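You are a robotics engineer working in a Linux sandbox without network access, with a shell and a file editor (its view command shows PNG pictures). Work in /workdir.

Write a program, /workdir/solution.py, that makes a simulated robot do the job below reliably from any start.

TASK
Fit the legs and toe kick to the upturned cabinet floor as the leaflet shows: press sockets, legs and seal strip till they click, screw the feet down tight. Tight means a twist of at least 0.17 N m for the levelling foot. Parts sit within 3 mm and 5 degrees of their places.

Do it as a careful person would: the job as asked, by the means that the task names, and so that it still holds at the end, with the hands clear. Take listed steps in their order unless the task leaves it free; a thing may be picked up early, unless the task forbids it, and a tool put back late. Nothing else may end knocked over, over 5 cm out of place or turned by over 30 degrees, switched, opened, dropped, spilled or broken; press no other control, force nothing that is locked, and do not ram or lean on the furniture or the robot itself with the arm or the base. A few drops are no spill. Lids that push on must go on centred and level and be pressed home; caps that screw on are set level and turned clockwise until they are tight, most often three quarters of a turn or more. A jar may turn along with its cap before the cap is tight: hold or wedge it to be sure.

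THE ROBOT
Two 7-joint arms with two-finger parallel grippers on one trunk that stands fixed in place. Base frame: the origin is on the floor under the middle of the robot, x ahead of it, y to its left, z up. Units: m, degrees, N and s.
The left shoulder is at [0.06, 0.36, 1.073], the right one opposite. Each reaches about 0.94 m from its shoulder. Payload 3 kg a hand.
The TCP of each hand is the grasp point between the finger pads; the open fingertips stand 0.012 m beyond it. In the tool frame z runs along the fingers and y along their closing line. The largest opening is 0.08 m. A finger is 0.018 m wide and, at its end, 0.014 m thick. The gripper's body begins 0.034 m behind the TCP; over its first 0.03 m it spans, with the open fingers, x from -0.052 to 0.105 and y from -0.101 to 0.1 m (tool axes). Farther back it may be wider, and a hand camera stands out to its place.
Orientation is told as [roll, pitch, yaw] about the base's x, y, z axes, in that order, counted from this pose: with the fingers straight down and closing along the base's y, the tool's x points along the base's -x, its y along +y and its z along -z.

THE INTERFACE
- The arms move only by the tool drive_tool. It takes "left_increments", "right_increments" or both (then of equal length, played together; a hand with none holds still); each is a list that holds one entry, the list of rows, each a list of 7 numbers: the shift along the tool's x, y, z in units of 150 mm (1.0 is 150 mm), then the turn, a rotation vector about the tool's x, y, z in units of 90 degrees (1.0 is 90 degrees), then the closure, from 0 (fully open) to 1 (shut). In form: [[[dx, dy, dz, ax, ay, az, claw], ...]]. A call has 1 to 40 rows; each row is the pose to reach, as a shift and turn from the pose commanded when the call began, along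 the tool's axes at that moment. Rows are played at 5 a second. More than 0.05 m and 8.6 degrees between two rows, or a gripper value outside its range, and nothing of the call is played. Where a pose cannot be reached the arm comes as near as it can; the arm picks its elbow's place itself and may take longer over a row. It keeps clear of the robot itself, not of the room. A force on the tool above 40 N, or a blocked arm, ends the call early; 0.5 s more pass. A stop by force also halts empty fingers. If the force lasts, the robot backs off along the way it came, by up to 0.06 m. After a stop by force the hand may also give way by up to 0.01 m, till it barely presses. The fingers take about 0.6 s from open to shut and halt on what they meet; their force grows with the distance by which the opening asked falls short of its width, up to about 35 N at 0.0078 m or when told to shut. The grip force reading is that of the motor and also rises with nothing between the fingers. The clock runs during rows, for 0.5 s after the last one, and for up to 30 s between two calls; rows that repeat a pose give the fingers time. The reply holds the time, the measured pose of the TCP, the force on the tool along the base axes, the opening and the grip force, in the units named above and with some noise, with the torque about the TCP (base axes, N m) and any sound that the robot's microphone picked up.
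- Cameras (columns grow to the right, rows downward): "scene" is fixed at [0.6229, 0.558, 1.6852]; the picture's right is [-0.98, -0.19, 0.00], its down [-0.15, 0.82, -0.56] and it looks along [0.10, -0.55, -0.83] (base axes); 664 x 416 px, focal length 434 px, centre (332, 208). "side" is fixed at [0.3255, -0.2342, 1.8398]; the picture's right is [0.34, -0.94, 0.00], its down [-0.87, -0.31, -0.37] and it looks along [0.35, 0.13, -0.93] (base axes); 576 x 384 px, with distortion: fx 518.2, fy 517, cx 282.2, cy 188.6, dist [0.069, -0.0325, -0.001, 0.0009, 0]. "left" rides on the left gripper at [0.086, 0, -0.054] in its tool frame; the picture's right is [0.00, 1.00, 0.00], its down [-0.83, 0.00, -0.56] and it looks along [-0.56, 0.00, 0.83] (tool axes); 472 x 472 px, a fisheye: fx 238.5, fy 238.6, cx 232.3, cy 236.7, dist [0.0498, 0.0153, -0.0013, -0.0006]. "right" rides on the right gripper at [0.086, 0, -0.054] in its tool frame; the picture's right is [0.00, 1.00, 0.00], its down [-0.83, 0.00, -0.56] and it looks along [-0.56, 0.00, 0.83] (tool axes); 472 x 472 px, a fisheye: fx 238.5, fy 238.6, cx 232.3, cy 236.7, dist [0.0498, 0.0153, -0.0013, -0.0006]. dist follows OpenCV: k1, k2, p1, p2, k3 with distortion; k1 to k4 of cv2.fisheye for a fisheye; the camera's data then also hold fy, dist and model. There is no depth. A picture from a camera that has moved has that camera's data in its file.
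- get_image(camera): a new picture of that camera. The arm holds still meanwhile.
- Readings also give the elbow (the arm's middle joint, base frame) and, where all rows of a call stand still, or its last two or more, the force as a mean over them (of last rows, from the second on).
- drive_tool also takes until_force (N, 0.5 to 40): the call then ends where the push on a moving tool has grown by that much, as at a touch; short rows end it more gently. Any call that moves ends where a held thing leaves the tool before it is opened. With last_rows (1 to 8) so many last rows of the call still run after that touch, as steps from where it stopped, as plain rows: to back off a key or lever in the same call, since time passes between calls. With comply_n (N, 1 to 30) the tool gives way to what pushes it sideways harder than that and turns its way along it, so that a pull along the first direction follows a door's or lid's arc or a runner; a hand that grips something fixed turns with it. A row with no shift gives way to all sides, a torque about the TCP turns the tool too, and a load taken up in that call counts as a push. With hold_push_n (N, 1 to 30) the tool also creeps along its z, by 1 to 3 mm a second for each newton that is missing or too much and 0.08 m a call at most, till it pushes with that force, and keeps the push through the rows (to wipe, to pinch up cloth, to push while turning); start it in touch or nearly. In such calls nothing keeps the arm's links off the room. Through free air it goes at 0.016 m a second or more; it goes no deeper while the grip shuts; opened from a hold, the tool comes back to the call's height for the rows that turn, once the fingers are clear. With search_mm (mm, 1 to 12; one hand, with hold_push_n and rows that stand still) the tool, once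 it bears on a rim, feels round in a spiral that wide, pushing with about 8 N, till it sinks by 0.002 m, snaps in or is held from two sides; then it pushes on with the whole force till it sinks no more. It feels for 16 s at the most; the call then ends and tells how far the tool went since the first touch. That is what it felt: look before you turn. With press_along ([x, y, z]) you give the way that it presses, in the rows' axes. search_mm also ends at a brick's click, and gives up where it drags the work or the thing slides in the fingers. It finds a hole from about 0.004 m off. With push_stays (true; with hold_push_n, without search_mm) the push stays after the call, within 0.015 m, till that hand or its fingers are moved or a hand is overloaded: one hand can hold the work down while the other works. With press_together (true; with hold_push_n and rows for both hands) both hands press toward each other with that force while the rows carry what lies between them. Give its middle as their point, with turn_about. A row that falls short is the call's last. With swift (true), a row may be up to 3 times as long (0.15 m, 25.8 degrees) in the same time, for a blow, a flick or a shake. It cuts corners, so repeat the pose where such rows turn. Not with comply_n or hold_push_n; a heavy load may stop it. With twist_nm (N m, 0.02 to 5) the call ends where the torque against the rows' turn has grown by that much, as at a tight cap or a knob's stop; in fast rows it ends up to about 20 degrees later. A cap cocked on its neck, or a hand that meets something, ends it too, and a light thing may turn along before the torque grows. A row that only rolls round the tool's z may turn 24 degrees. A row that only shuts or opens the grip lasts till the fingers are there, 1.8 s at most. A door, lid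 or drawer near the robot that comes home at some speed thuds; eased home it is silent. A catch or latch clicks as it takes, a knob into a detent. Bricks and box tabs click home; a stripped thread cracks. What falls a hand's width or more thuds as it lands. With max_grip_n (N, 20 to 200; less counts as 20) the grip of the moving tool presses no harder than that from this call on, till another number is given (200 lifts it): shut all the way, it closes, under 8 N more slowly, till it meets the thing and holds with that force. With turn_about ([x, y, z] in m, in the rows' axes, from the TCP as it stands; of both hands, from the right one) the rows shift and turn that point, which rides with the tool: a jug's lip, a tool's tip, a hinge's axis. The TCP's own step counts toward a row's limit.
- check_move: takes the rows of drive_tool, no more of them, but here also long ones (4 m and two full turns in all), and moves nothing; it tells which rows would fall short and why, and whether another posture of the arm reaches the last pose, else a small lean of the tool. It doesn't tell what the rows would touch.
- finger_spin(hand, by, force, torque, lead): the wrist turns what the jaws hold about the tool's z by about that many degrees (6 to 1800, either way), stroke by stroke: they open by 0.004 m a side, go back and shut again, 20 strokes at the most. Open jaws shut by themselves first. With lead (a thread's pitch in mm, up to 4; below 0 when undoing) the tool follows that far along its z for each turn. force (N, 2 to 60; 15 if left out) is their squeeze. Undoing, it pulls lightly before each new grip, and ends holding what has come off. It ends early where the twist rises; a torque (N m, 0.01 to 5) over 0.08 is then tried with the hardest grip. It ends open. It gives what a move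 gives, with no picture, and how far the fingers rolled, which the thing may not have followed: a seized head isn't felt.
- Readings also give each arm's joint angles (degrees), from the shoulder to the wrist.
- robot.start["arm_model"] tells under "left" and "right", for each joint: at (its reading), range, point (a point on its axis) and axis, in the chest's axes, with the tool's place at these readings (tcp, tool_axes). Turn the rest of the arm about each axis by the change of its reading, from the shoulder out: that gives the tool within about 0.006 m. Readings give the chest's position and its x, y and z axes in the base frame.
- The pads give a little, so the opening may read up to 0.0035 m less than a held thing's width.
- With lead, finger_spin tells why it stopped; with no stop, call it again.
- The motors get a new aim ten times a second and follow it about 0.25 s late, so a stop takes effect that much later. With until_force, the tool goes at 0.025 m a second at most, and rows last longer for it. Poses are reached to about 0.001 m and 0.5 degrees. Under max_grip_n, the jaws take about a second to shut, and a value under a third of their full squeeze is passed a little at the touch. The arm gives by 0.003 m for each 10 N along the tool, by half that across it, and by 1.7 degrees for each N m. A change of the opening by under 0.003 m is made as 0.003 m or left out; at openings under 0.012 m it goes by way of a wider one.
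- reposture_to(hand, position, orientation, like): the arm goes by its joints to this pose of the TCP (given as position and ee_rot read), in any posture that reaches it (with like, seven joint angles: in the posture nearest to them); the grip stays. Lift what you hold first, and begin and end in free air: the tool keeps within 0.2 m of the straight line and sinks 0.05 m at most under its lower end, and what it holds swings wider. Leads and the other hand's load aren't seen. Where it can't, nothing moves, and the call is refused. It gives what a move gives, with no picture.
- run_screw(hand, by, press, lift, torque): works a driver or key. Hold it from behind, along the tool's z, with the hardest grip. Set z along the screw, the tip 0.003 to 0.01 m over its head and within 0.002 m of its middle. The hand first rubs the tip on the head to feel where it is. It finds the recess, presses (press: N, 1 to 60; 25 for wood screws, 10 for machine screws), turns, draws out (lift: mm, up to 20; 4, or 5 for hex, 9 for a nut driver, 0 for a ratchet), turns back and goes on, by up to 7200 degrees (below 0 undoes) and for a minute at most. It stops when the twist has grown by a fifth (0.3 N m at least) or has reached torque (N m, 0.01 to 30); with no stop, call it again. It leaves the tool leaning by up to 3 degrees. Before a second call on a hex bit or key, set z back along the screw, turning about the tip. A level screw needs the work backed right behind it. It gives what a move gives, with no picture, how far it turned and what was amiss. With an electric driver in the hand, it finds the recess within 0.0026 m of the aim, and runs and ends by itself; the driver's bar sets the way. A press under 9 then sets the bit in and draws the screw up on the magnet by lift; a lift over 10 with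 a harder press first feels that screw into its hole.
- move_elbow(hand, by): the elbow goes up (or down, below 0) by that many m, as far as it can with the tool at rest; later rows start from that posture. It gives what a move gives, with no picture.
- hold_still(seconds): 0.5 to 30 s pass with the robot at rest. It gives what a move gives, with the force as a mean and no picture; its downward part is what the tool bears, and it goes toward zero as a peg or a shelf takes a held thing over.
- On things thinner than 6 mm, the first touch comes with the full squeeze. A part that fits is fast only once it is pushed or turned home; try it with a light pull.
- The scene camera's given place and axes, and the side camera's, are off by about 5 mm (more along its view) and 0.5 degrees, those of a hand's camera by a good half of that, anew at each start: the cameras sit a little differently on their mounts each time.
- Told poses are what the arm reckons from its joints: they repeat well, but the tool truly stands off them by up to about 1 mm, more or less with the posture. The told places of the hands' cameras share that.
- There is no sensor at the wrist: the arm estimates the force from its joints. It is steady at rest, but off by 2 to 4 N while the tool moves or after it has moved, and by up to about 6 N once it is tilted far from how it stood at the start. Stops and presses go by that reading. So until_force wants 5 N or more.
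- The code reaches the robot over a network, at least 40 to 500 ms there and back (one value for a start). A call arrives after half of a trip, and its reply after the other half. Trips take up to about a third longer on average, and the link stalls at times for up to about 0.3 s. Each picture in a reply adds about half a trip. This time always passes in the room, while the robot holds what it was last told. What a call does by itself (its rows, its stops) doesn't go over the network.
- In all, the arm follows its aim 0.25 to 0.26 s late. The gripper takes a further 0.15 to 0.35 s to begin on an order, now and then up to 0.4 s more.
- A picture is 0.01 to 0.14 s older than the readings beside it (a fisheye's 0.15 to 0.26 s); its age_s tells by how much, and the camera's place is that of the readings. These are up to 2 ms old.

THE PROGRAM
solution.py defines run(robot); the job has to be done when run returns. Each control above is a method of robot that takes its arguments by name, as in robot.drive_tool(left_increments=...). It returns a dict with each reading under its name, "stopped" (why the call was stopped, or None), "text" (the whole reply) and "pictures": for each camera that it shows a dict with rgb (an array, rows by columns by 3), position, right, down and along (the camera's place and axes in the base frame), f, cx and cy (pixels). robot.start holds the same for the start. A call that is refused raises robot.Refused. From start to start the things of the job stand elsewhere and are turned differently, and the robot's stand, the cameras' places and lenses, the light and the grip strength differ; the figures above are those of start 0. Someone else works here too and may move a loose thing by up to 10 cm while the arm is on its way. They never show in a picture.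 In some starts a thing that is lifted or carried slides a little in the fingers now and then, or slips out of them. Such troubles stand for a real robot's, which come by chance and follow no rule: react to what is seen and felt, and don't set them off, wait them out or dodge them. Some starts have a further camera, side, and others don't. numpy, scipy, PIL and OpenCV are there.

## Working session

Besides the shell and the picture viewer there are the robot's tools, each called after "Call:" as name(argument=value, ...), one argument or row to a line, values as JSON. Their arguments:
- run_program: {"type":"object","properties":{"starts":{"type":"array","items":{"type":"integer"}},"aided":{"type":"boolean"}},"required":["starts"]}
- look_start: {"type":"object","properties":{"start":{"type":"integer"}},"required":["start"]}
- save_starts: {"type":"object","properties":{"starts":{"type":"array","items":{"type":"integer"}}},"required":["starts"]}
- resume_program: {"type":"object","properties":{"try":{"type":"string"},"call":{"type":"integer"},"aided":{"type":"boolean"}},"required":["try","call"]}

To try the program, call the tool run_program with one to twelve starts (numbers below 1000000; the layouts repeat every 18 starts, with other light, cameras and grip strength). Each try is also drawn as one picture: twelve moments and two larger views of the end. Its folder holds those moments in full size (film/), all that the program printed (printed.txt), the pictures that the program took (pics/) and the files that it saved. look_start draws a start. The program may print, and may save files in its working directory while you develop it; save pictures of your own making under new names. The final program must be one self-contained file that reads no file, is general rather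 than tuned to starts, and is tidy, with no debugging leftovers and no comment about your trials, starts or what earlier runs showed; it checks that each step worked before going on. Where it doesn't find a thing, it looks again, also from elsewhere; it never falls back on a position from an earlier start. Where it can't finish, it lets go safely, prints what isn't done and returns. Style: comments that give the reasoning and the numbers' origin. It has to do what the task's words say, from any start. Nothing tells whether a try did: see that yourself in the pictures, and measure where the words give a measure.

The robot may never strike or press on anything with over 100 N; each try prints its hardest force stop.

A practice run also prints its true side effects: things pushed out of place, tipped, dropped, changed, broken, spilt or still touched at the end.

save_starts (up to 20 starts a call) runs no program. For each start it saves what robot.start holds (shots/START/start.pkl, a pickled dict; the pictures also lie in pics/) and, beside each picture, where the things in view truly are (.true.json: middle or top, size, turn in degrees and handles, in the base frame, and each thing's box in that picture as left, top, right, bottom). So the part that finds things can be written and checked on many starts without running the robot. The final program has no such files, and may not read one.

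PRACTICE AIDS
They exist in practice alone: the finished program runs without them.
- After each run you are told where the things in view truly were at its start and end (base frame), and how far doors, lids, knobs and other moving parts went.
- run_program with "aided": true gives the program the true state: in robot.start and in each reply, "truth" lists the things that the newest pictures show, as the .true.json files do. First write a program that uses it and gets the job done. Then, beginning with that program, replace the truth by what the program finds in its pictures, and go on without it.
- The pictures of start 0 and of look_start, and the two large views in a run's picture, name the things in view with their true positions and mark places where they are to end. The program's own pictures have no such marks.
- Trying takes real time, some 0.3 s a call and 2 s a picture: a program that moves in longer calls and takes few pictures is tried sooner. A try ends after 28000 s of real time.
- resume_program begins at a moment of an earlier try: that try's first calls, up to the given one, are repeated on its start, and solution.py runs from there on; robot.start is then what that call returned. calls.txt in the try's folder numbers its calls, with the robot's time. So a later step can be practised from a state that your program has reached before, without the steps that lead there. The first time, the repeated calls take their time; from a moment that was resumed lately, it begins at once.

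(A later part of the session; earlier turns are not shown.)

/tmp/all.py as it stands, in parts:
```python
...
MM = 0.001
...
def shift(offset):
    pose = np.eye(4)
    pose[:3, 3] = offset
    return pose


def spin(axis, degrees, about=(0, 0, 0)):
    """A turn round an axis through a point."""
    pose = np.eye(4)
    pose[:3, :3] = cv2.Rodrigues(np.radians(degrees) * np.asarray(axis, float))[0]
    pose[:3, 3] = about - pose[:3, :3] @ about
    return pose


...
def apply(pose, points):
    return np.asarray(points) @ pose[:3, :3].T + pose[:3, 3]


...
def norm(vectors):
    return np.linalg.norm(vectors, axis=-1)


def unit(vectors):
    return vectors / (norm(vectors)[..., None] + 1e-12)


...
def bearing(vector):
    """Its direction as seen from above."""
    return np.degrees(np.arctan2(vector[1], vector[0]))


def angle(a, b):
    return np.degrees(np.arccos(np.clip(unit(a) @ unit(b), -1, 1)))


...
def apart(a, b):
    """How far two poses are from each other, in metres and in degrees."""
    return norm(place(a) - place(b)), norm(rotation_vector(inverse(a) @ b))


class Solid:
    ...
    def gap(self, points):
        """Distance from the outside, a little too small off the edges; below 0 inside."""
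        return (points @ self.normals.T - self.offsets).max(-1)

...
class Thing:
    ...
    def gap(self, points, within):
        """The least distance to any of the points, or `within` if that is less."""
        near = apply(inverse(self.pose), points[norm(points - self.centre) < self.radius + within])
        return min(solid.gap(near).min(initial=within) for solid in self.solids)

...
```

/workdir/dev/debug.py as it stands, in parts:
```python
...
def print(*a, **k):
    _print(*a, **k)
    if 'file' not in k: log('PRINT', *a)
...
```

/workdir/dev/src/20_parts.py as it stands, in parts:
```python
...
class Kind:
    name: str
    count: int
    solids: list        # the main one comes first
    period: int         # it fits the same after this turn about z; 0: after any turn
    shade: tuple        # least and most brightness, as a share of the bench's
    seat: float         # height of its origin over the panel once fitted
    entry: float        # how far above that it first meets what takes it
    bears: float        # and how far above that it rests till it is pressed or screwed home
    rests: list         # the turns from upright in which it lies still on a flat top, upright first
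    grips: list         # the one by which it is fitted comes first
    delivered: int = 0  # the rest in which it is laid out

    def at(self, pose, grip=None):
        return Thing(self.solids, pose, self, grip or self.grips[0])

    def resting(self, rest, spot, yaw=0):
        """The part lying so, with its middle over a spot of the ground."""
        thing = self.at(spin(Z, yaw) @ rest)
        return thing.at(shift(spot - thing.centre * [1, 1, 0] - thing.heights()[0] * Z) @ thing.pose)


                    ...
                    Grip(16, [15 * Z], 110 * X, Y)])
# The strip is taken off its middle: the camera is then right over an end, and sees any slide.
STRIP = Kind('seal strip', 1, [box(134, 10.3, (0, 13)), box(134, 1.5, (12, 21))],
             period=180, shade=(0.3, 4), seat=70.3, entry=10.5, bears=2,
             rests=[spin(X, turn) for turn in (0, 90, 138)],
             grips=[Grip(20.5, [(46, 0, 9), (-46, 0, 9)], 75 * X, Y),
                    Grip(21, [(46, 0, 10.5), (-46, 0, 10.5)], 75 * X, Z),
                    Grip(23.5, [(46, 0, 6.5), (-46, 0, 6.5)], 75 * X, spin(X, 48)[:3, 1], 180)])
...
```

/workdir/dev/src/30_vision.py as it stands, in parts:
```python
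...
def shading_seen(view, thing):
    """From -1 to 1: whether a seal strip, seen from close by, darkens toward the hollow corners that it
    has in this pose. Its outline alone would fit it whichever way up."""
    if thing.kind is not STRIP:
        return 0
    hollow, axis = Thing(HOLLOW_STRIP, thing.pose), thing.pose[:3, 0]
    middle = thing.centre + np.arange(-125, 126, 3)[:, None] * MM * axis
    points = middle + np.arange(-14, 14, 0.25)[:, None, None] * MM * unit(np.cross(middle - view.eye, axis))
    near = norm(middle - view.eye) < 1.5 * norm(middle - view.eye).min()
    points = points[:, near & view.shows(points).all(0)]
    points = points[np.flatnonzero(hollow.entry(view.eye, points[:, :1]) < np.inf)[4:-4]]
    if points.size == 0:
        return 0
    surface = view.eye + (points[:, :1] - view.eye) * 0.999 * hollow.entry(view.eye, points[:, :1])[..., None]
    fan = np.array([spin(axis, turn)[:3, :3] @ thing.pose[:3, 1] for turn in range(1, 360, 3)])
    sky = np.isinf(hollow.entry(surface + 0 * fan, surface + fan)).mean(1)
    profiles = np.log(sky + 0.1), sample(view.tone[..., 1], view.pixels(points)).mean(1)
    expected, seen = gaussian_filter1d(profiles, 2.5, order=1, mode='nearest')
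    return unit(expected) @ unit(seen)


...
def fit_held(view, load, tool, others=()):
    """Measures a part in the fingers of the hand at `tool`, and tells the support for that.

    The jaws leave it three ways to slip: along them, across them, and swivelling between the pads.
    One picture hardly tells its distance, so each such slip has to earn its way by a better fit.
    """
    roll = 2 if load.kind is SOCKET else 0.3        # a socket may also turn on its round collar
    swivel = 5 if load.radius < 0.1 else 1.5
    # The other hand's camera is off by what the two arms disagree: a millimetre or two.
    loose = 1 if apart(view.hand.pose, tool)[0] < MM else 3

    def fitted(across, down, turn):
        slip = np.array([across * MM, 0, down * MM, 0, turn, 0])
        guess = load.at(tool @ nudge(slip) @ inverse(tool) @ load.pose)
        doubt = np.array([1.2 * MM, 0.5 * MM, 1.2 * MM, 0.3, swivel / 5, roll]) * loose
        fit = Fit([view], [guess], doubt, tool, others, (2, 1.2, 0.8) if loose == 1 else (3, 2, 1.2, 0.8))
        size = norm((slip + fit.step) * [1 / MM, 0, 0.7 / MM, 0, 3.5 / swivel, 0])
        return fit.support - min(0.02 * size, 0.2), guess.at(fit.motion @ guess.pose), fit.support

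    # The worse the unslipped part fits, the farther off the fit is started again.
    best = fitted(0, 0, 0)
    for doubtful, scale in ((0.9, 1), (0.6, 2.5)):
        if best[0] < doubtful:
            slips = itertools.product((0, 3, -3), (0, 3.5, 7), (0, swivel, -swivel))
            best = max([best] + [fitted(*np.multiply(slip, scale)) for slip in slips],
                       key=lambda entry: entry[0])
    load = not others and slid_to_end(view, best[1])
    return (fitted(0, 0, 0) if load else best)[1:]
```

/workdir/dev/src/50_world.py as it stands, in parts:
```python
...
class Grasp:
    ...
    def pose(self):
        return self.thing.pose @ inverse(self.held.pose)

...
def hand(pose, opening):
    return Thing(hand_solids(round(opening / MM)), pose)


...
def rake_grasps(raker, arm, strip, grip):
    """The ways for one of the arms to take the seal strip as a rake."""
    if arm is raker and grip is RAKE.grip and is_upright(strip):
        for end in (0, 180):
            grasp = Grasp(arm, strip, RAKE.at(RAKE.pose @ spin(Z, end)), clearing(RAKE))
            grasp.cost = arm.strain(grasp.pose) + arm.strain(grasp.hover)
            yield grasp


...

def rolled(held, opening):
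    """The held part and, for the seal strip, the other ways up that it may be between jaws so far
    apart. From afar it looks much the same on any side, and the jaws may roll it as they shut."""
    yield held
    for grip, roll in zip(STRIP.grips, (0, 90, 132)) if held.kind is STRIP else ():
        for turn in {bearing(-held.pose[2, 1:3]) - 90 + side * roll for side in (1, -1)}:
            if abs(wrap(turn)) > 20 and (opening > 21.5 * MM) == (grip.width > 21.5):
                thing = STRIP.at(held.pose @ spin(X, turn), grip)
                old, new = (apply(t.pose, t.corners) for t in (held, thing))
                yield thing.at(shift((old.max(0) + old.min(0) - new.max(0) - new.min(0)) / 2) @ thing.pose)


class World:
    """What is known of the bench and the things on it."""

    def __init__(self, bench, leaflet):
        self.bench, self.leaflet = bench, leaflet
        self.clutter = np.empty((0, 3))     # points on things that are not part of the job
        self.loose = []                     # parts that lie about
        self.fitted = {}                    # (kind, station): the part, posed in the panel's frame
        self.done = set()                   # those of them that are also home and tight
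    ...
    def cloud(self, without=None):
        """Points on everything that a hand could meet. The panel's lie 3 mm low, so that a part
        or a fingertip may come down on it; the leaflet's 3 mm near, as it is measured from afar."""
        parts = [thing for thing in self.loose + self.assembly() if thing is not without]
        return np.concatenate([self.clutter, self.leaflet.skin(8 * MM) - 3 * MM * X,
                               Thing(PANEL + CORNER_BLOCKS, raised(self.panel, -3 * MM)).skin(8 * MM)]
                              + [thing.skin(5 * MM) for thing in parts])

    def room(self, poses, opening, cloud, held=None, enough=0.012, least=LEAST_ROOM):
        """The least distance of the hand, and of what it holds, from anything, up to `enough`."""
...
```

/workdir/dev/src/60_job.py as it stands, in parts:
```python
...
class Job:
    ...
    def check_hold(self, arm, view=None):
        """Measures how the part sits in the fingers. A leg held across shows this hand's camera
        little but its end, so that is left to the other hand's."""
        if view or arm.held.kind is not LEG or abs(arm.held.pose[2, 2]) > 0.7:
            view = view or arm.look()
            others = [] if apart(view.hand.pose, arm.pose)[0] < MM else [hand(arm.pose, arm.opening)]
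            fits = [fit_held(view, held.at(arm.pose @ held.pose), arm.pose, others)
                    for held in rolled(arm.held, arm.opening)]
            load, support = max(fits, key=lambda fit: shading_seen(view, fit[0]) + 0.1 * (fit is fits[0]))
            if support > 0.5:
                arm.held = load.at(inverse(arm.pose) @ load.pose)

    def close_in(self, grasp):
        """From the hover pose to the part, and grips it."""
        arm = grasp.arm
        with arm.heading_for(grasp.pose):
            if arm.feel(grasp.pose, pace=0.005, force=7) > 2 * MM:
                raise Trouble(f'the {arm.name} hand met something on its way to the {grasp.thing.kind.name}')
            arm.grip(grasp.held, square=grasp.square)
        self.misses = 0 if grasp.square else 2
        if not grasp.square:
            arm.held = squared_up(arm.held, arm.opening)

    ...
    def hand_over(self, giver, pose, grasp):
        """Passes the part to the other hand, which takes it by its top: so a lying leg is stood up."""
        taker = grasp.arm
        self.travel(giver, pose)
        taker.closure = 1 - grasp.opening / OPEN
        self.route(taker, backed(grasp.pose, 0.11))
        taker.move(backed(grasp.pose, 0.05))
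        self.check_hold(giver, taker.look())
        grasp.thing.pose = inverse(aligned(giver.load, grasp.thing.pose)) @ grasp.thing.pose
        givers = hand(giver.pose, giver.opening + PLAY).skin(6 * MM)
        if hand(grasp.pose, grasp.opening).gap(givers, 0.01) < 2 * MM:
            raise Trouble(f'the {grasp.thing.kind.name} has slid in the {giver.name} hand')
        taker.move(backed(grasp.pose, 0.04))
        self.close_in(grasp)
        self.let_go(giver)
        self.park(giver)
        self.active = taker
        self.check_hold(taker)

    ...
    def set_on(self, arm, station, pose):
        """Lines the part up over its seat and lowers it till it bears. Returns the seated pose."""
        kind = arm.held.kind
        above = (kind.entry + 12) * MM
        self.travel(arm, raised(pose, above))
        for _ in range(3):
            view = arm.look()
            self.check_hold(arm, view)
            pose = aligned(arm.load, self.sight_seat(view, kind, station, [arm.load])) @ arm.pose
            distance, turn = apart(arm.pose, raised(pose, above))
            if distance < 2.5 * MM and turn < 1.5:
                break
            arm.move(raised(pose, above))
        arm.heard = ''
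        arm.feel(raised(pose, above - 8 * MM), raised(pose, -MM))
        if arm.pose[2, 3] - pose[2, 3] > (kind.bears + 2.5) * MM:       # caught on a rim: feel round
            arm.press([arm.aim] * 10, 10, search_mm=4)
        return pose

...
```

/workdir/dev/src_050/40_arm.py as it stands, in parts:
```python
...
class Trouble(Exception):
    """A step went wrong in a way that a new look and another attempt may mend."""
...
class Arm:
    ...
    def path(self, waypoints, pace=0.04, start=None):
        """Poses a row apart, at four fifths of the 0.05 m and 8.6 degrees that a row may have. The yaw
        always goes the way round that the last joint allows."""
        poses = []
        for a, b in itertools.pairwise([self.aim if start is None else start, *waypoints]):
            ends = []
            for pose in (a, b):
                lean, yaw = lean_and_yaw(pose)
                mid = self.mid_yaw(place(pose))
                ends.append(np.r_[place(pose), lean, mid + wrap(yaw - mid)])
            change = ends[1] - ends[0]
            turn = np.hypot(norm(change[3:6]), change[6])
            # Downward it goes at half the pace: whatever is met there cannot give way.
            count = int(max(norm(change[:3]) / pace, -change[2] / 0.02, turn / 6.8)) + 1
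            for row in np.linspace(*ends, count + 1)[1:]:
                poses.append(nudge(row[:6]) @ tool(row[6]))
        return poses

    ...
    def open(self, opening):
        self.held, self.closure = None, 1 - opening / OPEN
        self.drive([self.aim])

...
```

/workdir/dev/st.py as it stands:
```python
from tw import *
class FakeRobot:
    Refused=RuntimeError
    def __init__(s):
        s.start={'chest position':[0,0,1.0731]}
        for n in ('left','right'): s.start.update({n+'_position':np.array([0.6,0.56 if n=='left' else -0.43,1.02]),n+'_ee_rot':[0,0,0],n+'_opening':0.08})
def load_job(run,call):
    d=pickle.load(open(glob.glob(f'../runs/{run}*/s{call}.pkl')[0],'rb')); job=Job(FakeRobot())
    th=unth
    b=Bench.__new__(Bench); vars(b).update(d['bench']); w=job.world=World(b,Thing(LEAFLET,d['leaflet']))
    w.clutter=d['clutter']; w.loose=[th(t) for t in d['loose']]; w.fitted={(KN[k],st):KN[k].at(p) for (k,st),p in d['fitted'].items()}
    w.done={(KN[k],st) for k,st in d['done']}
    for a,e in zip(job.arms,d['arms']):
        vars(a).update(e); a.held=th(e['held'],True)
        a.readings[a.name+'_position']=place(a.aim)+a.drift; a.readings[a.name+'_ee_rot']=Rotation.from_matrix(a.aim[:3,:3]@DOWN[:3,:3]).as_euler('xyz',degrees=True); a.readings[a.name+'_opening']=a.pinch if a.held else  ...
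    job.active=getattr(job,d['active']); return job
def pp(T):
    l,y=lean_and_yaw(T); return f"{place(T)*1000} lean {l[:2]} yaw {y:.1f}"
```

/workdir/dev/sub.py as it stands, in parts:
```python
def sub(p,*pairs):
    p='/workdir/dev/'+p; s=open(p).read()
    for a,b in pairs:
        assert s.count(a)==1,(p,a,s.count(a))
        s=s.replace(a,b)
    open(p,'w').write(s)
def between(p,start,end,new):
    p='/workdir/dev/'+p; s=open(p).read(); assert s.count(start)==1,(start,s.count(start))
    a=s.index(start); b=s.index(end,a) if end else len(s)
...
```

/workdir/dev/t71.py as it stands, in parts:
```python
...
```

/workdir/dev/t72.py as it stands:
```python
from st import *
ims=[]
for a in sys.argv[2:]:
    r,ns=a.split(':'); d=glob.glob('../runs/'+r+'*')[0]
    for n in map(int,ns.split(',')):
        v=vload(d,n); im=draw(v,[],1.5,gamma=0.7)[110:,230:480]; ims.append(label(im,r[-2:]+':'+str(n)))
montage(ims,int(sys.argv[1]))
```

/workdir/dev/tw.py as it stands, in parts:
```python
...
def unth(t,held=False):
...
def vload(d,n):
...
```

```bash
cd /workdir/dev; ./B 051_start61 | grep -v "refused\|found $\|hold " | sed 's/seal strip//g; s/< choose_grasp //' | cut -c1-150 | sed -n '42,85p'; grep -n "force on" ../runs/051_start61/log.txt | cut -c1-330 | head
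```

```text
[ 838 1598.0] BELIEF o 22.0 tilt 66 g2 [65]
[ 852 1618.5] look 97 right HELD r  err(tool) [-24. -0.6 0.8] tilt 65 vs 66 yaw -1
[ 852 1618.5] BELIEF o 20.0 tilt 66 g0 [65]
[ 852 1618.5] > lay_down right None
[ 852 1618.5] Grasp(left @[656.7 164.9 731. ] g0 [610.73 164.91 734.5 ] lean [0. 0.] yaw 0.0 cost 12) 0.1s 
[ 860 1634.8] Grasp(left @[656.7 164.9 731. ] g0 [610.73 164.91 734.5 ] lean [0. 0.] yaw 0.0 cost 12) 0.1s 
[ 874 1657.0] look 99 left HELD l  err(tool) [-0.2 0.3 1.8] tilt 0 vs 0 yaw 0
[ 874 1657.0] BELIEF o 20.0 tilt 0 g0 [0]
[ 879 1664.0] look 100 left HELD l  err(tool) [ 0.4 -0.5 -6.3] tilt 9 vs 0 yaw -0
[ 879 1664.0] BELIEF o 20.0 tilt 4 g0 [9]
[ 882 1667.6] look 101 left HELD l  err(tool) [ 1. -0.1 -12.5] tilt 7 vs 1 yaw -0
[ 882 1667.6] BELIEF o 20.0 tilt 0 g0 [7]
[ 885 1671.0] look 102 left HELD l  err(tool) [ 1.7 0.3 -13. ] tilt 7 vs 0 yaw 0
[ 885 1671.0] BELIEF o 20.0 tilt 0 g0 [7]
[ 888 1692.3] < set_on [603.78 -42.72 833.32] lean [4.19 0.09] yaw -88.6 4.6s z 846.1
[ 894 1700.9] PRINT Trouble: the  did not click.
[ 897 1703.9] look 103 left HELD l  err(tool) [ 2.5 -0.1 -14.4] tilt 9 vs 0 yaw 0
[ 897 1703.9] BELIEF o 20.2 tilt 0 g0 [9]
[ 899 1706.4] look 104 left HELD l  err(tool) [ 3. 1.4 -18.5] tilt 9 vs 0 yaw 1
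[ 899 1706.4] BELIEF o 20.2 tilt 0 g0 [9]
[ 902 1721.8] < set_on [604.46 -42.87 836.65] lean [4.21 0.09] yaw -88.0 2.9s z 845.9
[ 909 1731.5] PRINT Trouble: the  did not click.
[ 910 1732.9] > lay_down left None
[ 910 1732.9] Grasp(left @[656.7 164.9 731. ] g0 [624.2 197.43 734.5 ] lean [0. 0.] yaw -45.0 cost 11) 0.1s 
[ 917 1746.5] Grasp(left @[656.7 164.9 731. ] g0 [624.2 197.43 734.5 ] lean [0. 0.] yaw -45.0 cost 11) 0.1s 
[ 924 1755.4] look 106 left HELD l  err(tool) [ 0. 0.8 -0.1] tilt 0 vs 0 yaw 0
[ 924 1755.4] BELIEF o 20.0 tilt 0 g0 [0]
[ 928 1760.6] look 107 left HELD l  err(tool) [ 0.3 -1.2 -5.9] tilt 9 vs 0 yaw -1
[ 928 1760.6] BELIEF o 20.0 tilt 90 g1 [9]
[ 932 1767.9] PRINT Trouble: the left arm did not get there (stopped in row 2 (left hand): the force on the tool passed its limit at 82 N (the reading
[ 934 1770.0] > hand_over left [732.53 -27.56 892.85] lean [-45.02 0. ] yaw 179.4 Grasp(right 45@[686.1 -27.5 893.5] g0 [640.23 -26.97 897.25] lean [4
[ 939 1777.3] > lay_down left None
[ 939 1777.3] Grasp(left 90@[656.7 164.9 730.8] g1 [624.2 197.43 734.55] lean [0. 0.] yaw -45.0 cost 41) 4.1s 
[ 939 1777.3] Grasp(right 90@[656.7 164.9 730.8] g1 [610.73 164.91 734.55] lean [0. 0.] yaw 0.0 cost 24) 9.1s 
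[ 941 1793.1] > lay_down left None
[ 941 1793.1] Grasp(left 90@[656.7 164.9 730.8] g1 [624.2 197.43 734.55] lean [0. 0.] yaw -45.0 cost 41) 3.9s 
[ 941 1793.1] Grasp(left 90@[656.7 164.9 730.8] g1 [696.57 187.91 734.55] lean [0. 0.] yaw 30.0 cost 24) 5.6s 
[ 943 1804.8] > lay_down left None
[ 943 1804.8] Grasp(left 90@[656.7 164.9 730.8] g1 [624.2 197.43 734.55] lean [0. 0.] yaw -45.0 cost 41) 3.9s 
[ 943 1804.8] Grasp(right 90@[656.7 164.9 730.8] g1 [624.2 132.38 734.55] lean [0. 0.] yaw 45.0 cost 23) 5.9s 
[ 945 1817.4] > lay_down left None
[ 945 1817.4] Grasp(left 90@[656.7 164.9 730.8] g1 [624.2 197.43 734.55] lean [0. 0.] yaw -45.0 cost 41) 3.9s 
[ 945 1817.4] Grasp(left 90@[656.7 164.9 730.8] g1 [701.16 153. 734.55] lean [0. 0.] yaw -15.0 cost 24) 7.9s 
[ 947 1831.5] > lay_down left None
305:[ 857 1630.8]     . r 20 {'until_force': 5} [586.7 165.  734.4] [0.1, 0.2, 0.0] F [0.4, 0.4, 0.4] T [-0.09, 0.14, 0.01] o 0.02 40.9 J [ 56  64 -16  70  19  48  36] Ey -0.11 sw -14  STOP stopped in row 19 (right hand): the force on the tool changed by as much as was asked; the commanded pose now 
306:[ 858 1632.1]     . r 5 {'until_force': 5} [586.7 165.4 734.3] [0.1, 0.0, 0.1] F [0.6, 0.1, -0.1] T [-0.07, 0.07, 0.05] o 0.02 41.0 J [ 56  64 -16  70  19  48  36] Ey -0.11 sw -14  STOP stopped in row 4 (right hand): the force on the tool changed by as much as was asked; the commanded pose now l
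361:[ 886 1674.7]     . l 12 {'until_force': 6} [604.2 -42.8 847.1] [0.2, 3.3, -88.7] F [0.9, 1.7, 2.6] T [-0.25, 0.17, 0.23] o 0.02 41.6 J [ 24  40  16  95 -17  49 -41] Ey 0.23 sw 10  STOP stopped in row 8 (left hand): the force on the tool changed by as much as was asked; the commanded pose now li
362:[ 887 1675.9]     . l 8 {'until_force': 6} [604.3 -42.8 847.1] [-0.1, 3.4, -88.8] F [1.3, 2.7, 3.4] T [-0.56, 0.21, 0.31] o 0.02 40.8 J [ 23  41  16  94 -17  50 -42] Ey 0.23 sw 10  STOP stopped in row 3 (left hand): the force on the tool changed by as much as was asked; the commanded pose now li
370:[ 893 1699.3]     . l 3  [601.7 -40.3 845.4] [1.6, 3.8, -87.9] F [-1.0, 4.6, 3.9] T [-0.14, -0.02, 0.28] o 0.0202 41.0 J [ 24  40  15  96 -18  48 -39] Ey 0.23 sw 10 {'stops so far': '1, the hardest at 42 N'} STOP stopped in row 3 (left hand): the force on the tool passed its limit at 42 N (the readings are from after the 
392:[ 900 1710.3]     . l 12 {'until_force': 6} [604.8 -42.5 846. ] [-0.1, 3.8, -88.2] F [-0.7, 2.0, 3.6] T [-0.23, 0.13, 0.27] o 0.0202 40.7 J [ 24  41  16  94 -17  50 -41] Ey 0.23 sw 10 {'stops so far': '1, the hardest at 42 N'} STOP stopped in row 9 (left hand): the force on the tool changed by as much as was asked; the comma
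393:[ 901 1711.6]     . l 6 {'until_force': 6} [605.4 -42.3 846.2] [0.1, 4.0, -88.2] F [0.2, 2.8, 2.5] T [-0.3, 0.16, 0.28] o 0.0202 40.8 J [ 24  41  16  94 -18  50 -41] Ey 0.23 sw 10 {'stops so far': '1, the hardest at 42 N'} STOP stopped in row 4 (left hand): the force on the tool changed by as much as was asked; the commanded
402:[ 908 1730.0]     . l 3  [598.4 -39.5 844.8] [1.5, 3.6, -89.1] F [-0.8, 2.6, 4.9] T [-0.57, 0.01, 0.18] o 0.0205 40.8 J [ 24  39  15  97 -19  47 -40] Ey 0.23 sw 10 {'stops so far': '2, the hardest at 42 N'} STOP stopped in row 2 (left hand): the force on the tool passed its limit at 42 N (the readings are from after the 
414:[ 914 1742.4]     . l 20 {'until_force': 5} [624.2 198.  747.1] [0.0, 4.1, -43.5] F [-0.2, 1.4, 4.5] T [-0.12, 0.03, 0.32] o 0.0202 41.1 J [ 11  40   5 113 -10  31 -20] Ey 0.3 sw 3 {'stops so far': '2, the hardest at 42 N'} STOP stopped in row 17 (left hand): the force on the tool changed by as much as was asked; the command
449:[ 932 1767.9]     . l 3  [594.9 -49.8 849.6] [78.4, 0.9, -86.8] F [2.4, 5.9, 11.8] T [0.12, 0.28, 0.1] o 0.02 40.6 J [  62   40  -15  112 -115   55   68] Ey 0.14 sw -10 {'heard': 'pop, pop', 'stops so far': '3, the hardest at 82 N'} STOP stopped in row 2 (left hand): the force on the tool passed its limit at 82 N (the readin
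```

View /workdir/runs/051_start61/film.png

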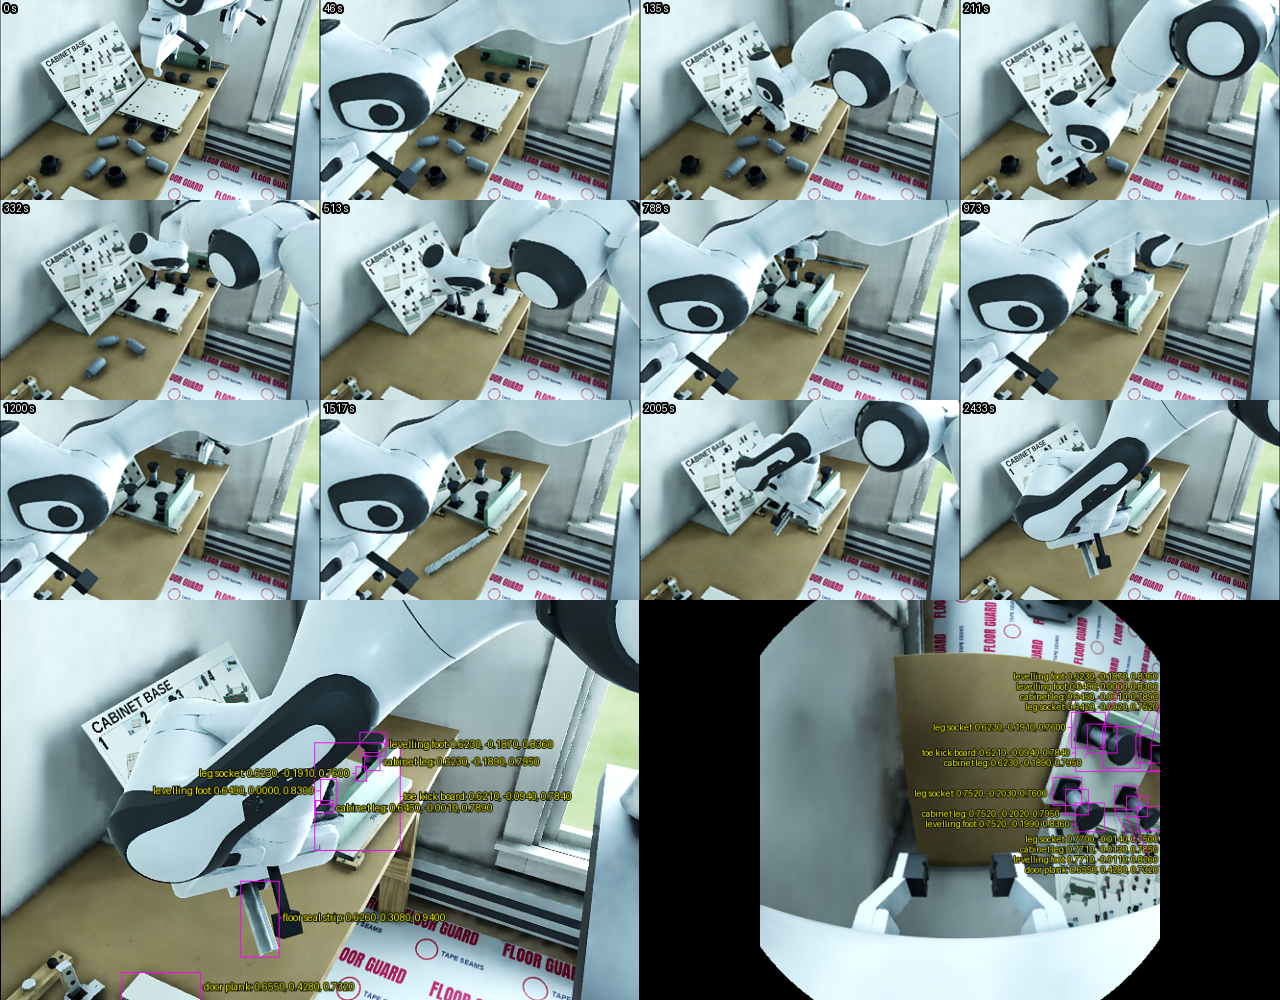

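```bash
cd /workdir/dev; ./B 051_start61 | grep "hold 10[0-7]" | cut -c14-80 | awk 'NR%3==1'; sed -n '345,352p;440,449p' ../runs/051_start61/log.txt | cut -c1-150; FROM=0 python3 t71.py 051 | cut -c1-100; python3 t72.py 6 051_start61:73,85,95,100,101,107
```

```text
 hold 100 seal strip moved [-0.4 -0.8 4.7] 3.9 sup 0.61
 hold 101 seal strip moved [-0.4 -0.4 0.7] 0.1 sup 0.52
 hold 102 seal strip moved [ 0. -0.1 0.3] 0.1 sup 0.51
 hold 103 seal strip moved [-0.5 -0.8 3.2] 0.0 sup 0.55
 hold 104 seal strip moved [ 0.1 -0.2 0. ] 0.0 sup 0.57
 hold 106 seal strip moved [ 0.2 0.5 -0.9] 0.1 sup 0.98
 hold 107 seal strip moved [-1. 0.4 -0.1] 0.0 sup 0.35
[ 880 1666.6]     . l 2  [602.7 -39.9 850.5] [-0.2, 4.0, -89.4] F [-1.5, 0.0, 4.1] T [-0.62, -0.04, 0.24] o 0.02 41.6 J [ 23  40  16  95 -17  50 -42] 
[ 881 1667.6]     . l 2  [603.  -39.3 851.4] [-0.3, 4.4, -89.5] F [-1.5, -0.4, 3.5] T [-0.48, -0.17, 0.24] o 0.02 41.1 J [ 24  40  16  94 -17  51 -42]
[ 882 1667.6]   look 101 left  HELD l seal strip err(tool) [  1.   -0.1 -12.5] tilt 7 vs 1 yaw -0
[ 882 1667.6]   hold 101 seal strip moved [-0.4 -0.4  0.7] 0.1 sup 0.52
[ 882 1667.6]   hold 101 seal strip moved [-0.9 -0.6  2.2] 0.5 sup 0.53
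[ 882 1667.6]   hold 101 seal strip moved [-0.7  0.3 -1.6] 0.2 sup 0.60
[ 882 1667.6]   BELIEF o 20.0 tilt 0 g0 [7]
[ 882 1667.6]   fit sight_seat [101] 13 step [-0.03 -2.53  2.1   0.    0.    0.5 ] spread [0.19 0.11 0.14 0.   0.   0.1 ] seen 0.24 sup 0.47
[ 928 1760.6]   look 107 left  HELD l seal strip err(tool) [ 0.3 -1.2 -5.9] tilt 9 vs 0 yaw -1
[ 928 1760.6]   hold 107 seal strip moved [-1.   0.4 -0.1] 0.0 sup 0.35
[ 928 1760.6]   hold 107 seal strip moved [-0.1 -0.4  0.5] 0.8 sup 0.42
[ 928 1760.6]   hold 107 seal strip moved [-0.6  0.4 -3.1] 0.5 sup 0.57
[ 928 1760.6]   BELIEF o 20.0 tilt 90 g1 [9]
[ 928 1760.6]   fit sight_seat [107] 13 step [-0.17  0.2   2.27  0.    0.    0.15] spread [0.2  0.1  0.11 0.   0.   0.11] seen 0.23 sup 0.46
[ 929 1763.9]     . l 6  [597.8 -43.3 844.9] [37.6, 2.2, -87.0] F [-9.7, 4.1, 13.3] T [-0.24, 0.6, 0.25] o 0.02 41.0 J [ 53  36 -17 110 -64  19  12] E
[ 930 1765.7]     . l 6  [591.7 -49.4 843.2] [76.7, 1.0, -86.8] F [-24.8, -3.1, 18.9] T [-0.12, 0.87, -0.15] o 0.02 41.3 J [  81   47  -37  111 -107  
[ 931 1767.0]     . l move_elbow {'hand': 'left', 'by': 0.3} [592.  -49.6 843.3] [76.8, 1.2, -86.9] F [-25.5, -2.6, 20.1] T [-0.11, 0.92, -0.11] o 0.0
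[ 932 1767.9]     . l 3  [594.9 -49.8 849.6] [78.4, 0.9, -86.8] F [2.4, 5.9, 11.8] T [0.12, 0.28, 0.1] o 0.02 40.6 J [  62   40  -15  112 -115   55   
61 068 true 0 0:92/92 90:2/2 90:-7/-7
61 073 true 91 90:89/89 0:-8/-8 90:1/1
61 075 true 44 46:88/88 136:-8/-8 45:17/17
61 080 true 0 90:4/4 0:91/91 90:-7/-7
61 085 true 138 138:8/8 126:3/3
61 087 true 138 66:14/14 156:-3/-3 24:-7/-7
61 095 true 138 138:51/51 126:-38/-38
61 097 true 65 66:87/87 156:-5/-5 24:-0/-0
61 099 true 0 0:93/93 90:3/3 90:-0/-0
61 100 true 9 4:81/81 90:37/37 90:77/77
61 101 true 7 0:84/84 90:42/42 90:10/10
61 102 true 7 0:85/85 90:22/22 90:27/27
61 103 true 9 0:73/73 90:52/52 90:27/27
61 104 true 9 0:74/74 90:43/43 90:2/2
61 106 true 0 0:85/85 90:7/7 90:6/6
61 107 true 9 0:28/28 90:-6/-6 90:73/73
```

View /workdir/v/a.png

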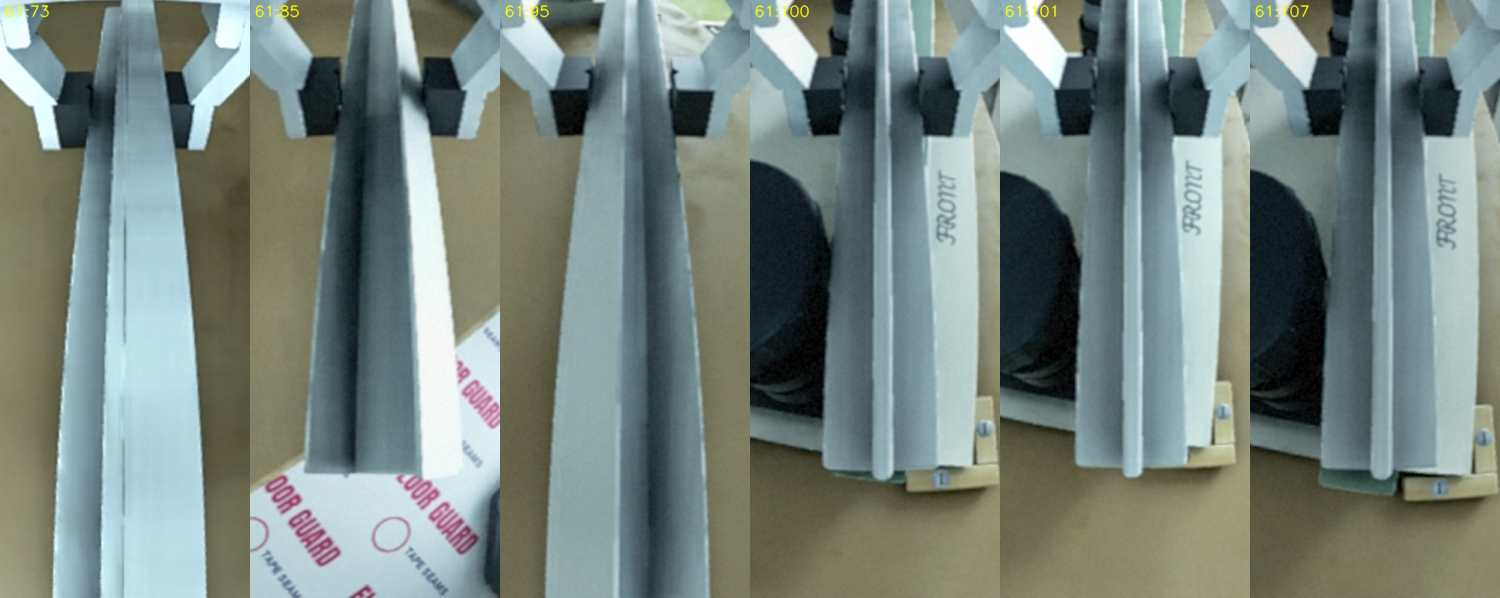

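```bash
cd /workdir/dev; cat > /tmp/e9.py <<'EOF'
import sys; sys.path.insert(0,'/workdir/dev')
from sub import *
between('src/50_world.py',"def rolled(","class World:",'''def rolled(strip, opening):
    """The ways up that the held seal strip can be. From afar it looks much the same on any side, and
    the jaws may roll it. They read 20 mm on its walls, 18 with a rim sunk in a pad, 22.5 on its slant."""
    way = 1 if opening < 19.2 * MM else 2 if opening > 21.3 * MM else 0
    for roll in ((0,), (90, -90), (132, -132))[way]:
        thing = STRIP.at(strip.pose @ spin(X, bearing(-strip.pose[2, 1:3]) - 90 + roll), STRIP.grips[way])
        old, new = (apply(t.pose, t.corners) for t in (strip, thing))
        yield thing.at(shift((old.max(0) + old.min(0) - new.max(0) - new.min(0)) / 2) @ thing.pose)


''')
sub('src/30_vision.py',
("""    expected, seen = gaussian_filter1d(profiles, 2.5, order=1, mode='nearest')
    return unit(expected) @ unit(seen)
""","""    slopes = [unit(gaussian_filter1d(profiles, blur, order=1, mode='nearest')) for blur in (3, 12)]
    return np.mean([expected @ seen for expected, seen in slopes])
"""),
("((0.9, 1), (0.6, 2.5))","((0.9, 1), (0.6, 2.5), (0.5, 5))"))
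sub('src/60_job.py',
("""            fits = [fit_held(view, held.at(arm.pose @ held.pose), arm.pose, others)
                    for held in rolled(arm.held, arm.opening)]
            load, support = max(fits, key=lambda fit: shading_seen(view, fit[0]) + 0.1 * (fit is fits[0]))
""","""            holds = rolled(arm.held, arm.opening) if arm.held.kind is STRIP else [arm.held]
            load, support = max((fit_held(view, held.at(arm.pose @ held.pose), arm.pose, others)
                                 for held in holds), key=lambda fit: shading_seen(view, fit[0]))
"""),
("square=grasp.square)","square=grasp.square and grasp.thing.kind is not STRIP)"),
("""        if hand(grasp.pose, grasp.opening).gap(givers, 0.01) < 2 * MM:
""","""        if apart(taker.pose, grasp.pose)[1] > 25 or hand(grasp.pose, grasp.opening).gap(givers, 0.01) < 2 * MM:
"""),
("""            if distance < 2.5 * MM and turn < 1.5:
""","""            if turn > 12 or self.world.room([pose], arm.opening, self.world.cloud(), least=MM) < MM:
                raise Trouble(f'the {kind.name} has slid in the {arm.name} hand')
            if distance < 2.5 * MM and turn < 1.5:
"""))
sub('src/40_arm.py',
("turn = np.hypot(norm(change[3:6]), change[6])","lean, yaw = norm(change[3:6]), abs(change[6])\n            turn = max(np.hypot(lean, yaw), 0.8 * (lean + yaw))     # on its side, the two may add up"))
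sub('src/20_parts.py',
("entry=10.5, bears=2,","entry=32, bears=2,"),
("# The strip is taken off its middle: the camera is then right over an end, and sees any slide.","# The strip is taken off its middle: the camera is then right over an end, and sees any slide. On its\n# way down it passes the front feet with 2 mm to spare, so its entry is at their tops."),
("how far above that it first meets what takes it","how far above that it first meets anything"))
EOF
python3 /tmp/e9.py; cat > t71.py <<'EOF'
from st import *
for r in sys.argv[1:]:
    for d in sorted(glob.glob('../runs/'+r+'*')):
        for f in sorted(glob.glob(d+'/v*.pkl'))[int(os.environ.get('FROM',45)):]:
            rec=pickle.load(open(f,'rb'))
            if not rec['truth'] or not (rec['held'] and rec['held'][0]=='seal strip'): continue
            tr=[t for t in rec['truth'] if 'strip' in t['name']]
            if not tr: continue
            v=vload(d,int(f[-7:-4])); T=v.r['pose']; held=unth(rec['held']); out=[]
            for h in rolled(held,rec['opening']):
                l,s=fit_held(v,h.at(T@h.pose),T)
                out.append(f"{angle(l.pose[:3,2],Z):.0f}{'=' if angle(l.pose[:3,2],v.held.pose[:3,2])<30 else '~'}:{shading_seen(v,l)*100:.0f} s{s:.2f} e{((np.array(tr[0]['centre'])-l.centre)@T[:3,:3]*1000).round()}")
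            print(d[-2:],f[-7:-4],f"true {tr[0]['tilt']}",' '.join(out),flush=True)
EOF
FROM=0 python3 t71.py 051 | cut -c1-100; python3 t71.py 050_start70 050_start71 050_start66 | cut -c1-100
```

```text
61 068 true 0 0=:76 s0.99 e[-1.  0.  1.]
61 073 true 91 90=:93 s1.00 e[ 1.  0. -1.] 90~:-14 s0.98 e[ 1.  2. -0.]
61 075 true 44 46=:82 s0.93 e[-0. -0.  0.]
61 080 true 0 0~:73 s0.92 e[ 3. -1.  2.]
61 085 true 138 138=:-24 s0.87 e[ 1. -4.  3.] 126~:40 s0.88 e[0. 0. 2.]
61 087 true 138 156~:19 s0.24 e[ 44. -78. 282.] 24~:-41 s0.25 e[ 45. -78. 283.]
61 095 true 138 138=:76 s0.85 e[27. -1. -1.] 126~:-64 s0.84 e[27.  4. -1.]
61 097 true 65 66=:65 s0.84 e[-0. -1. -0.]
61 099 true 0 0=:77 s0.98 e[-0. -0.  2.]
61 100 true 9 8=:69 s0.66 e[ 0. -0. -3.]
61 101 true 7 0=:79 s0.51 e[  1.   0. -13.]
61 102 true 7 2=:81 s0.60 e[  2.   1. -19.]
61 103 true 9 0=:52 s0.50 e[  3.   0. -15.]
61 104 true 9 0=:73 s0.55 e[  3.   2. -18.]
61 106 true 0 0=:69 s0.98 e[-0.  0.  1.]
61 107 true 9 8=:65 s0.66 e[-0. -1. -3.]
70 088 true 0 0=:92 s0.99 e[-1.  0.  1.]
70 097 true 138 132~:-45 s0.94 e[-1.  5.  1.] 132~:62 s0.97 e[-1.  0.  2.]
71 081 true 0 0=:72 s0.99 e[-1.  1.  1.]
71 086 true 90 90=:-5 s0.46 e[ 1. -3.  9.] 90~:-0 s0.56 e[ 14.  -5. -31.]
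71 092 true 94 90=:61 s0.97 e[ 0. -0. -1.] 90~:-23 s0.90 e[ 0. -2.  1.]
71 094 true 3 0=:49 s0.86 e[ 0. -0.  0.]
71 095 true 3 0=:50 s0.88 e[ 1. -1.  0.]
66 086 true 33 33=:71 s0.90 e[-1. -0.  1.]
66 087 true 3 0=:61 s0.79 e[-1.  0. -0.]
66 088 true 3 0=:77 s0.90 e[-1. -1.  1.]
66 090 true 0 0=:84 s0.94 e[6. 0. 0.]
66 091 true 0 1=:59 s0.94 e[ 7. -1.  0.]
66 092 true 5 2=:66 s0.78 e[ 6. -0.  0.]
66 093 true 3 0=:68 s0.80 e[ 7. -0.  0.]
```

```bash
cd /workdir/dev; ls; wc -l src/*; awk 'length>110{print FILENAME": "FNR}' src/*; cat build.sh; cat resume.sh; cat roll.py
```

```text
B
C
L
T
base0.py
base1.py
bench.py
build.sh
cal.py
cal005.pkl
cal017.pkl
cam0.py
cases.pkl
clip1.py
clip2.py
corr0_l.npy
corr0_r.npy
debug.py
drop.py
e1.py
e10.py
e11.py
e12.py
e13.py
e2.py
e3.py
e4.py
e5.py
e6.py
e7.py
e8.py
e9.py
far.py
geo.py
held_try.py
kin.py
lib.py
mont.py
probe.py
resume.sh
roll.py
src
src_044
src_045
src_050
st.py
sub.py
t1.py
t10.py
t11.py
t12.py
t13.py
t14.py
t15.py
t16.py
t17.py
t18.py
t19.py
t2.py
t20.py
t21.py
t22.py
t23.py
t24.py
t25.py
t26.py
t27.py
t28.py
t29.py
t3.py
t30.py
t31.py
t32.py
t33.py
t34.py
t35.py
t36.py
t37.py
t4.py
t40.py
t41.py
t42.py
t43.py
t44.py
t45.py
t46.py
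t47.py
t48.py
t49.py
t5.py
t50.py
t51.py
t52.py
t53.py
t54.py
t55.py
t56.py
t57.py
t58.py
t6.py
t60.py
t61.py
t62.py
t63.py
t7.py
t70.py
t71.py
t72.py
t73.py
t74.py
t8.py
t9.py
t_a.py
tp.py
tq.py
tw.py
undefined.py
    11 src/00_header.py
   212 src/10_geometry.py
   123 src/20_parts.py
   308 src/30_vision.py
   339 src/35_search.py
   245 src/40_arm.py
   424 src/50_world.py
   588 src/60_job.py
  2250 total
src/35_search.py: 202
src/35_search.py: 211
src/35_search.py: 220
src/60_job.py: 306
#!/bin/bash
cd /workdir/dev
if [ "$1" = final ]; then cat src/*.py > ../solution.py
else (cat src/*.py; echo; echo "TRACE='set_up survey choose_grasp take hand_over lay_down install set_on screw_down press_home back_off rake take_rake'.split()"; cat debug.py; [ -n "$1" ] && cat "$1") > ../solution.py; fi
python3 -m py_compile ../solution.py && wc -l ../solution.py
#!/bin/bash
# resume.sh 025_start4 CALL [extra.py] : builds a solution that restores the job's state at that call
cd /workdir/dev
python3 - "$1" "$2" > /tmp/resume_extra.py <<'PY'
import sys,glob,base64,zlib
d=open(glob.glob(f'/workdir/runs/{sys.argv[1]}*/s{sys.argv[2]}.pkl')[0],'rb').read()
print("import base64,zlib\nJob.set_up=lambda job:_restore(job,pickle.loads(zlib.decompress(base64.b64decode(%r))))"%base64.b64encode(zlib.compress(d)).decode())
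PY
[ -n "$3" ] && cat "$3" >> /tmp/resume_extra.py
./build.sh /tmp/resume_extra.py


# development only: lets the strip tumble onto the bare bench a few times before it is fitted
_R = {'n': 0, 'rng': np.random.default_rng(SALT)}
_install = Job.install
def _newinstall(self, arm, station, pose, span):
    if arm.held.kind is not STRIP or _R['n'] >= 4: return _install(self, arm, station, pose, span)
    _R['n'] += 1; r = _R['rng']; log('UPRIGHT AGAIN', [t['tilt'] for t in _S['truth'] if 'strip' in t['name']])
    goal = shift([0.66, -0.39 if arm is self.right else 0.22, 0.84]) @ spin(Z, r.uniform(-20, 20)) @ spin(X, -r.uniform(40, 65)) @ DOWN
    if abs(wrap(lean_and_yaw(arm.pose)[1])) > 120: goal = goal @ spin(Z, 180)
    self.travel(arm, raised(goal, 0.03)); arm.move(goal)
    arm.open(0.06); arm.move(backed(arm.aim, 0.04)); log('DROP')
    raise Trouble('dropped on purpose')
Job.install = _newinstall
_persist = Job.persist
Job.persist = lambda self, step, finished, attempts: _persist(self, step, finished, attempts * 3)
_ch = Job.check_hold
def _newch(self, arm, view=None):
    _ch(self, arm, view)
    if arm.held: log('  BELIEF', f'o {arm.opening*1000:.1f} tilt {angle(arm.load.pose[:3,2], Z):.0f} g{arm.held.kind.grips.index(arm.held.grip)}', [t['tilt'] for t in _S['truth'] if 'strip' in t['name']])
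Job.check_hold = _newch
```

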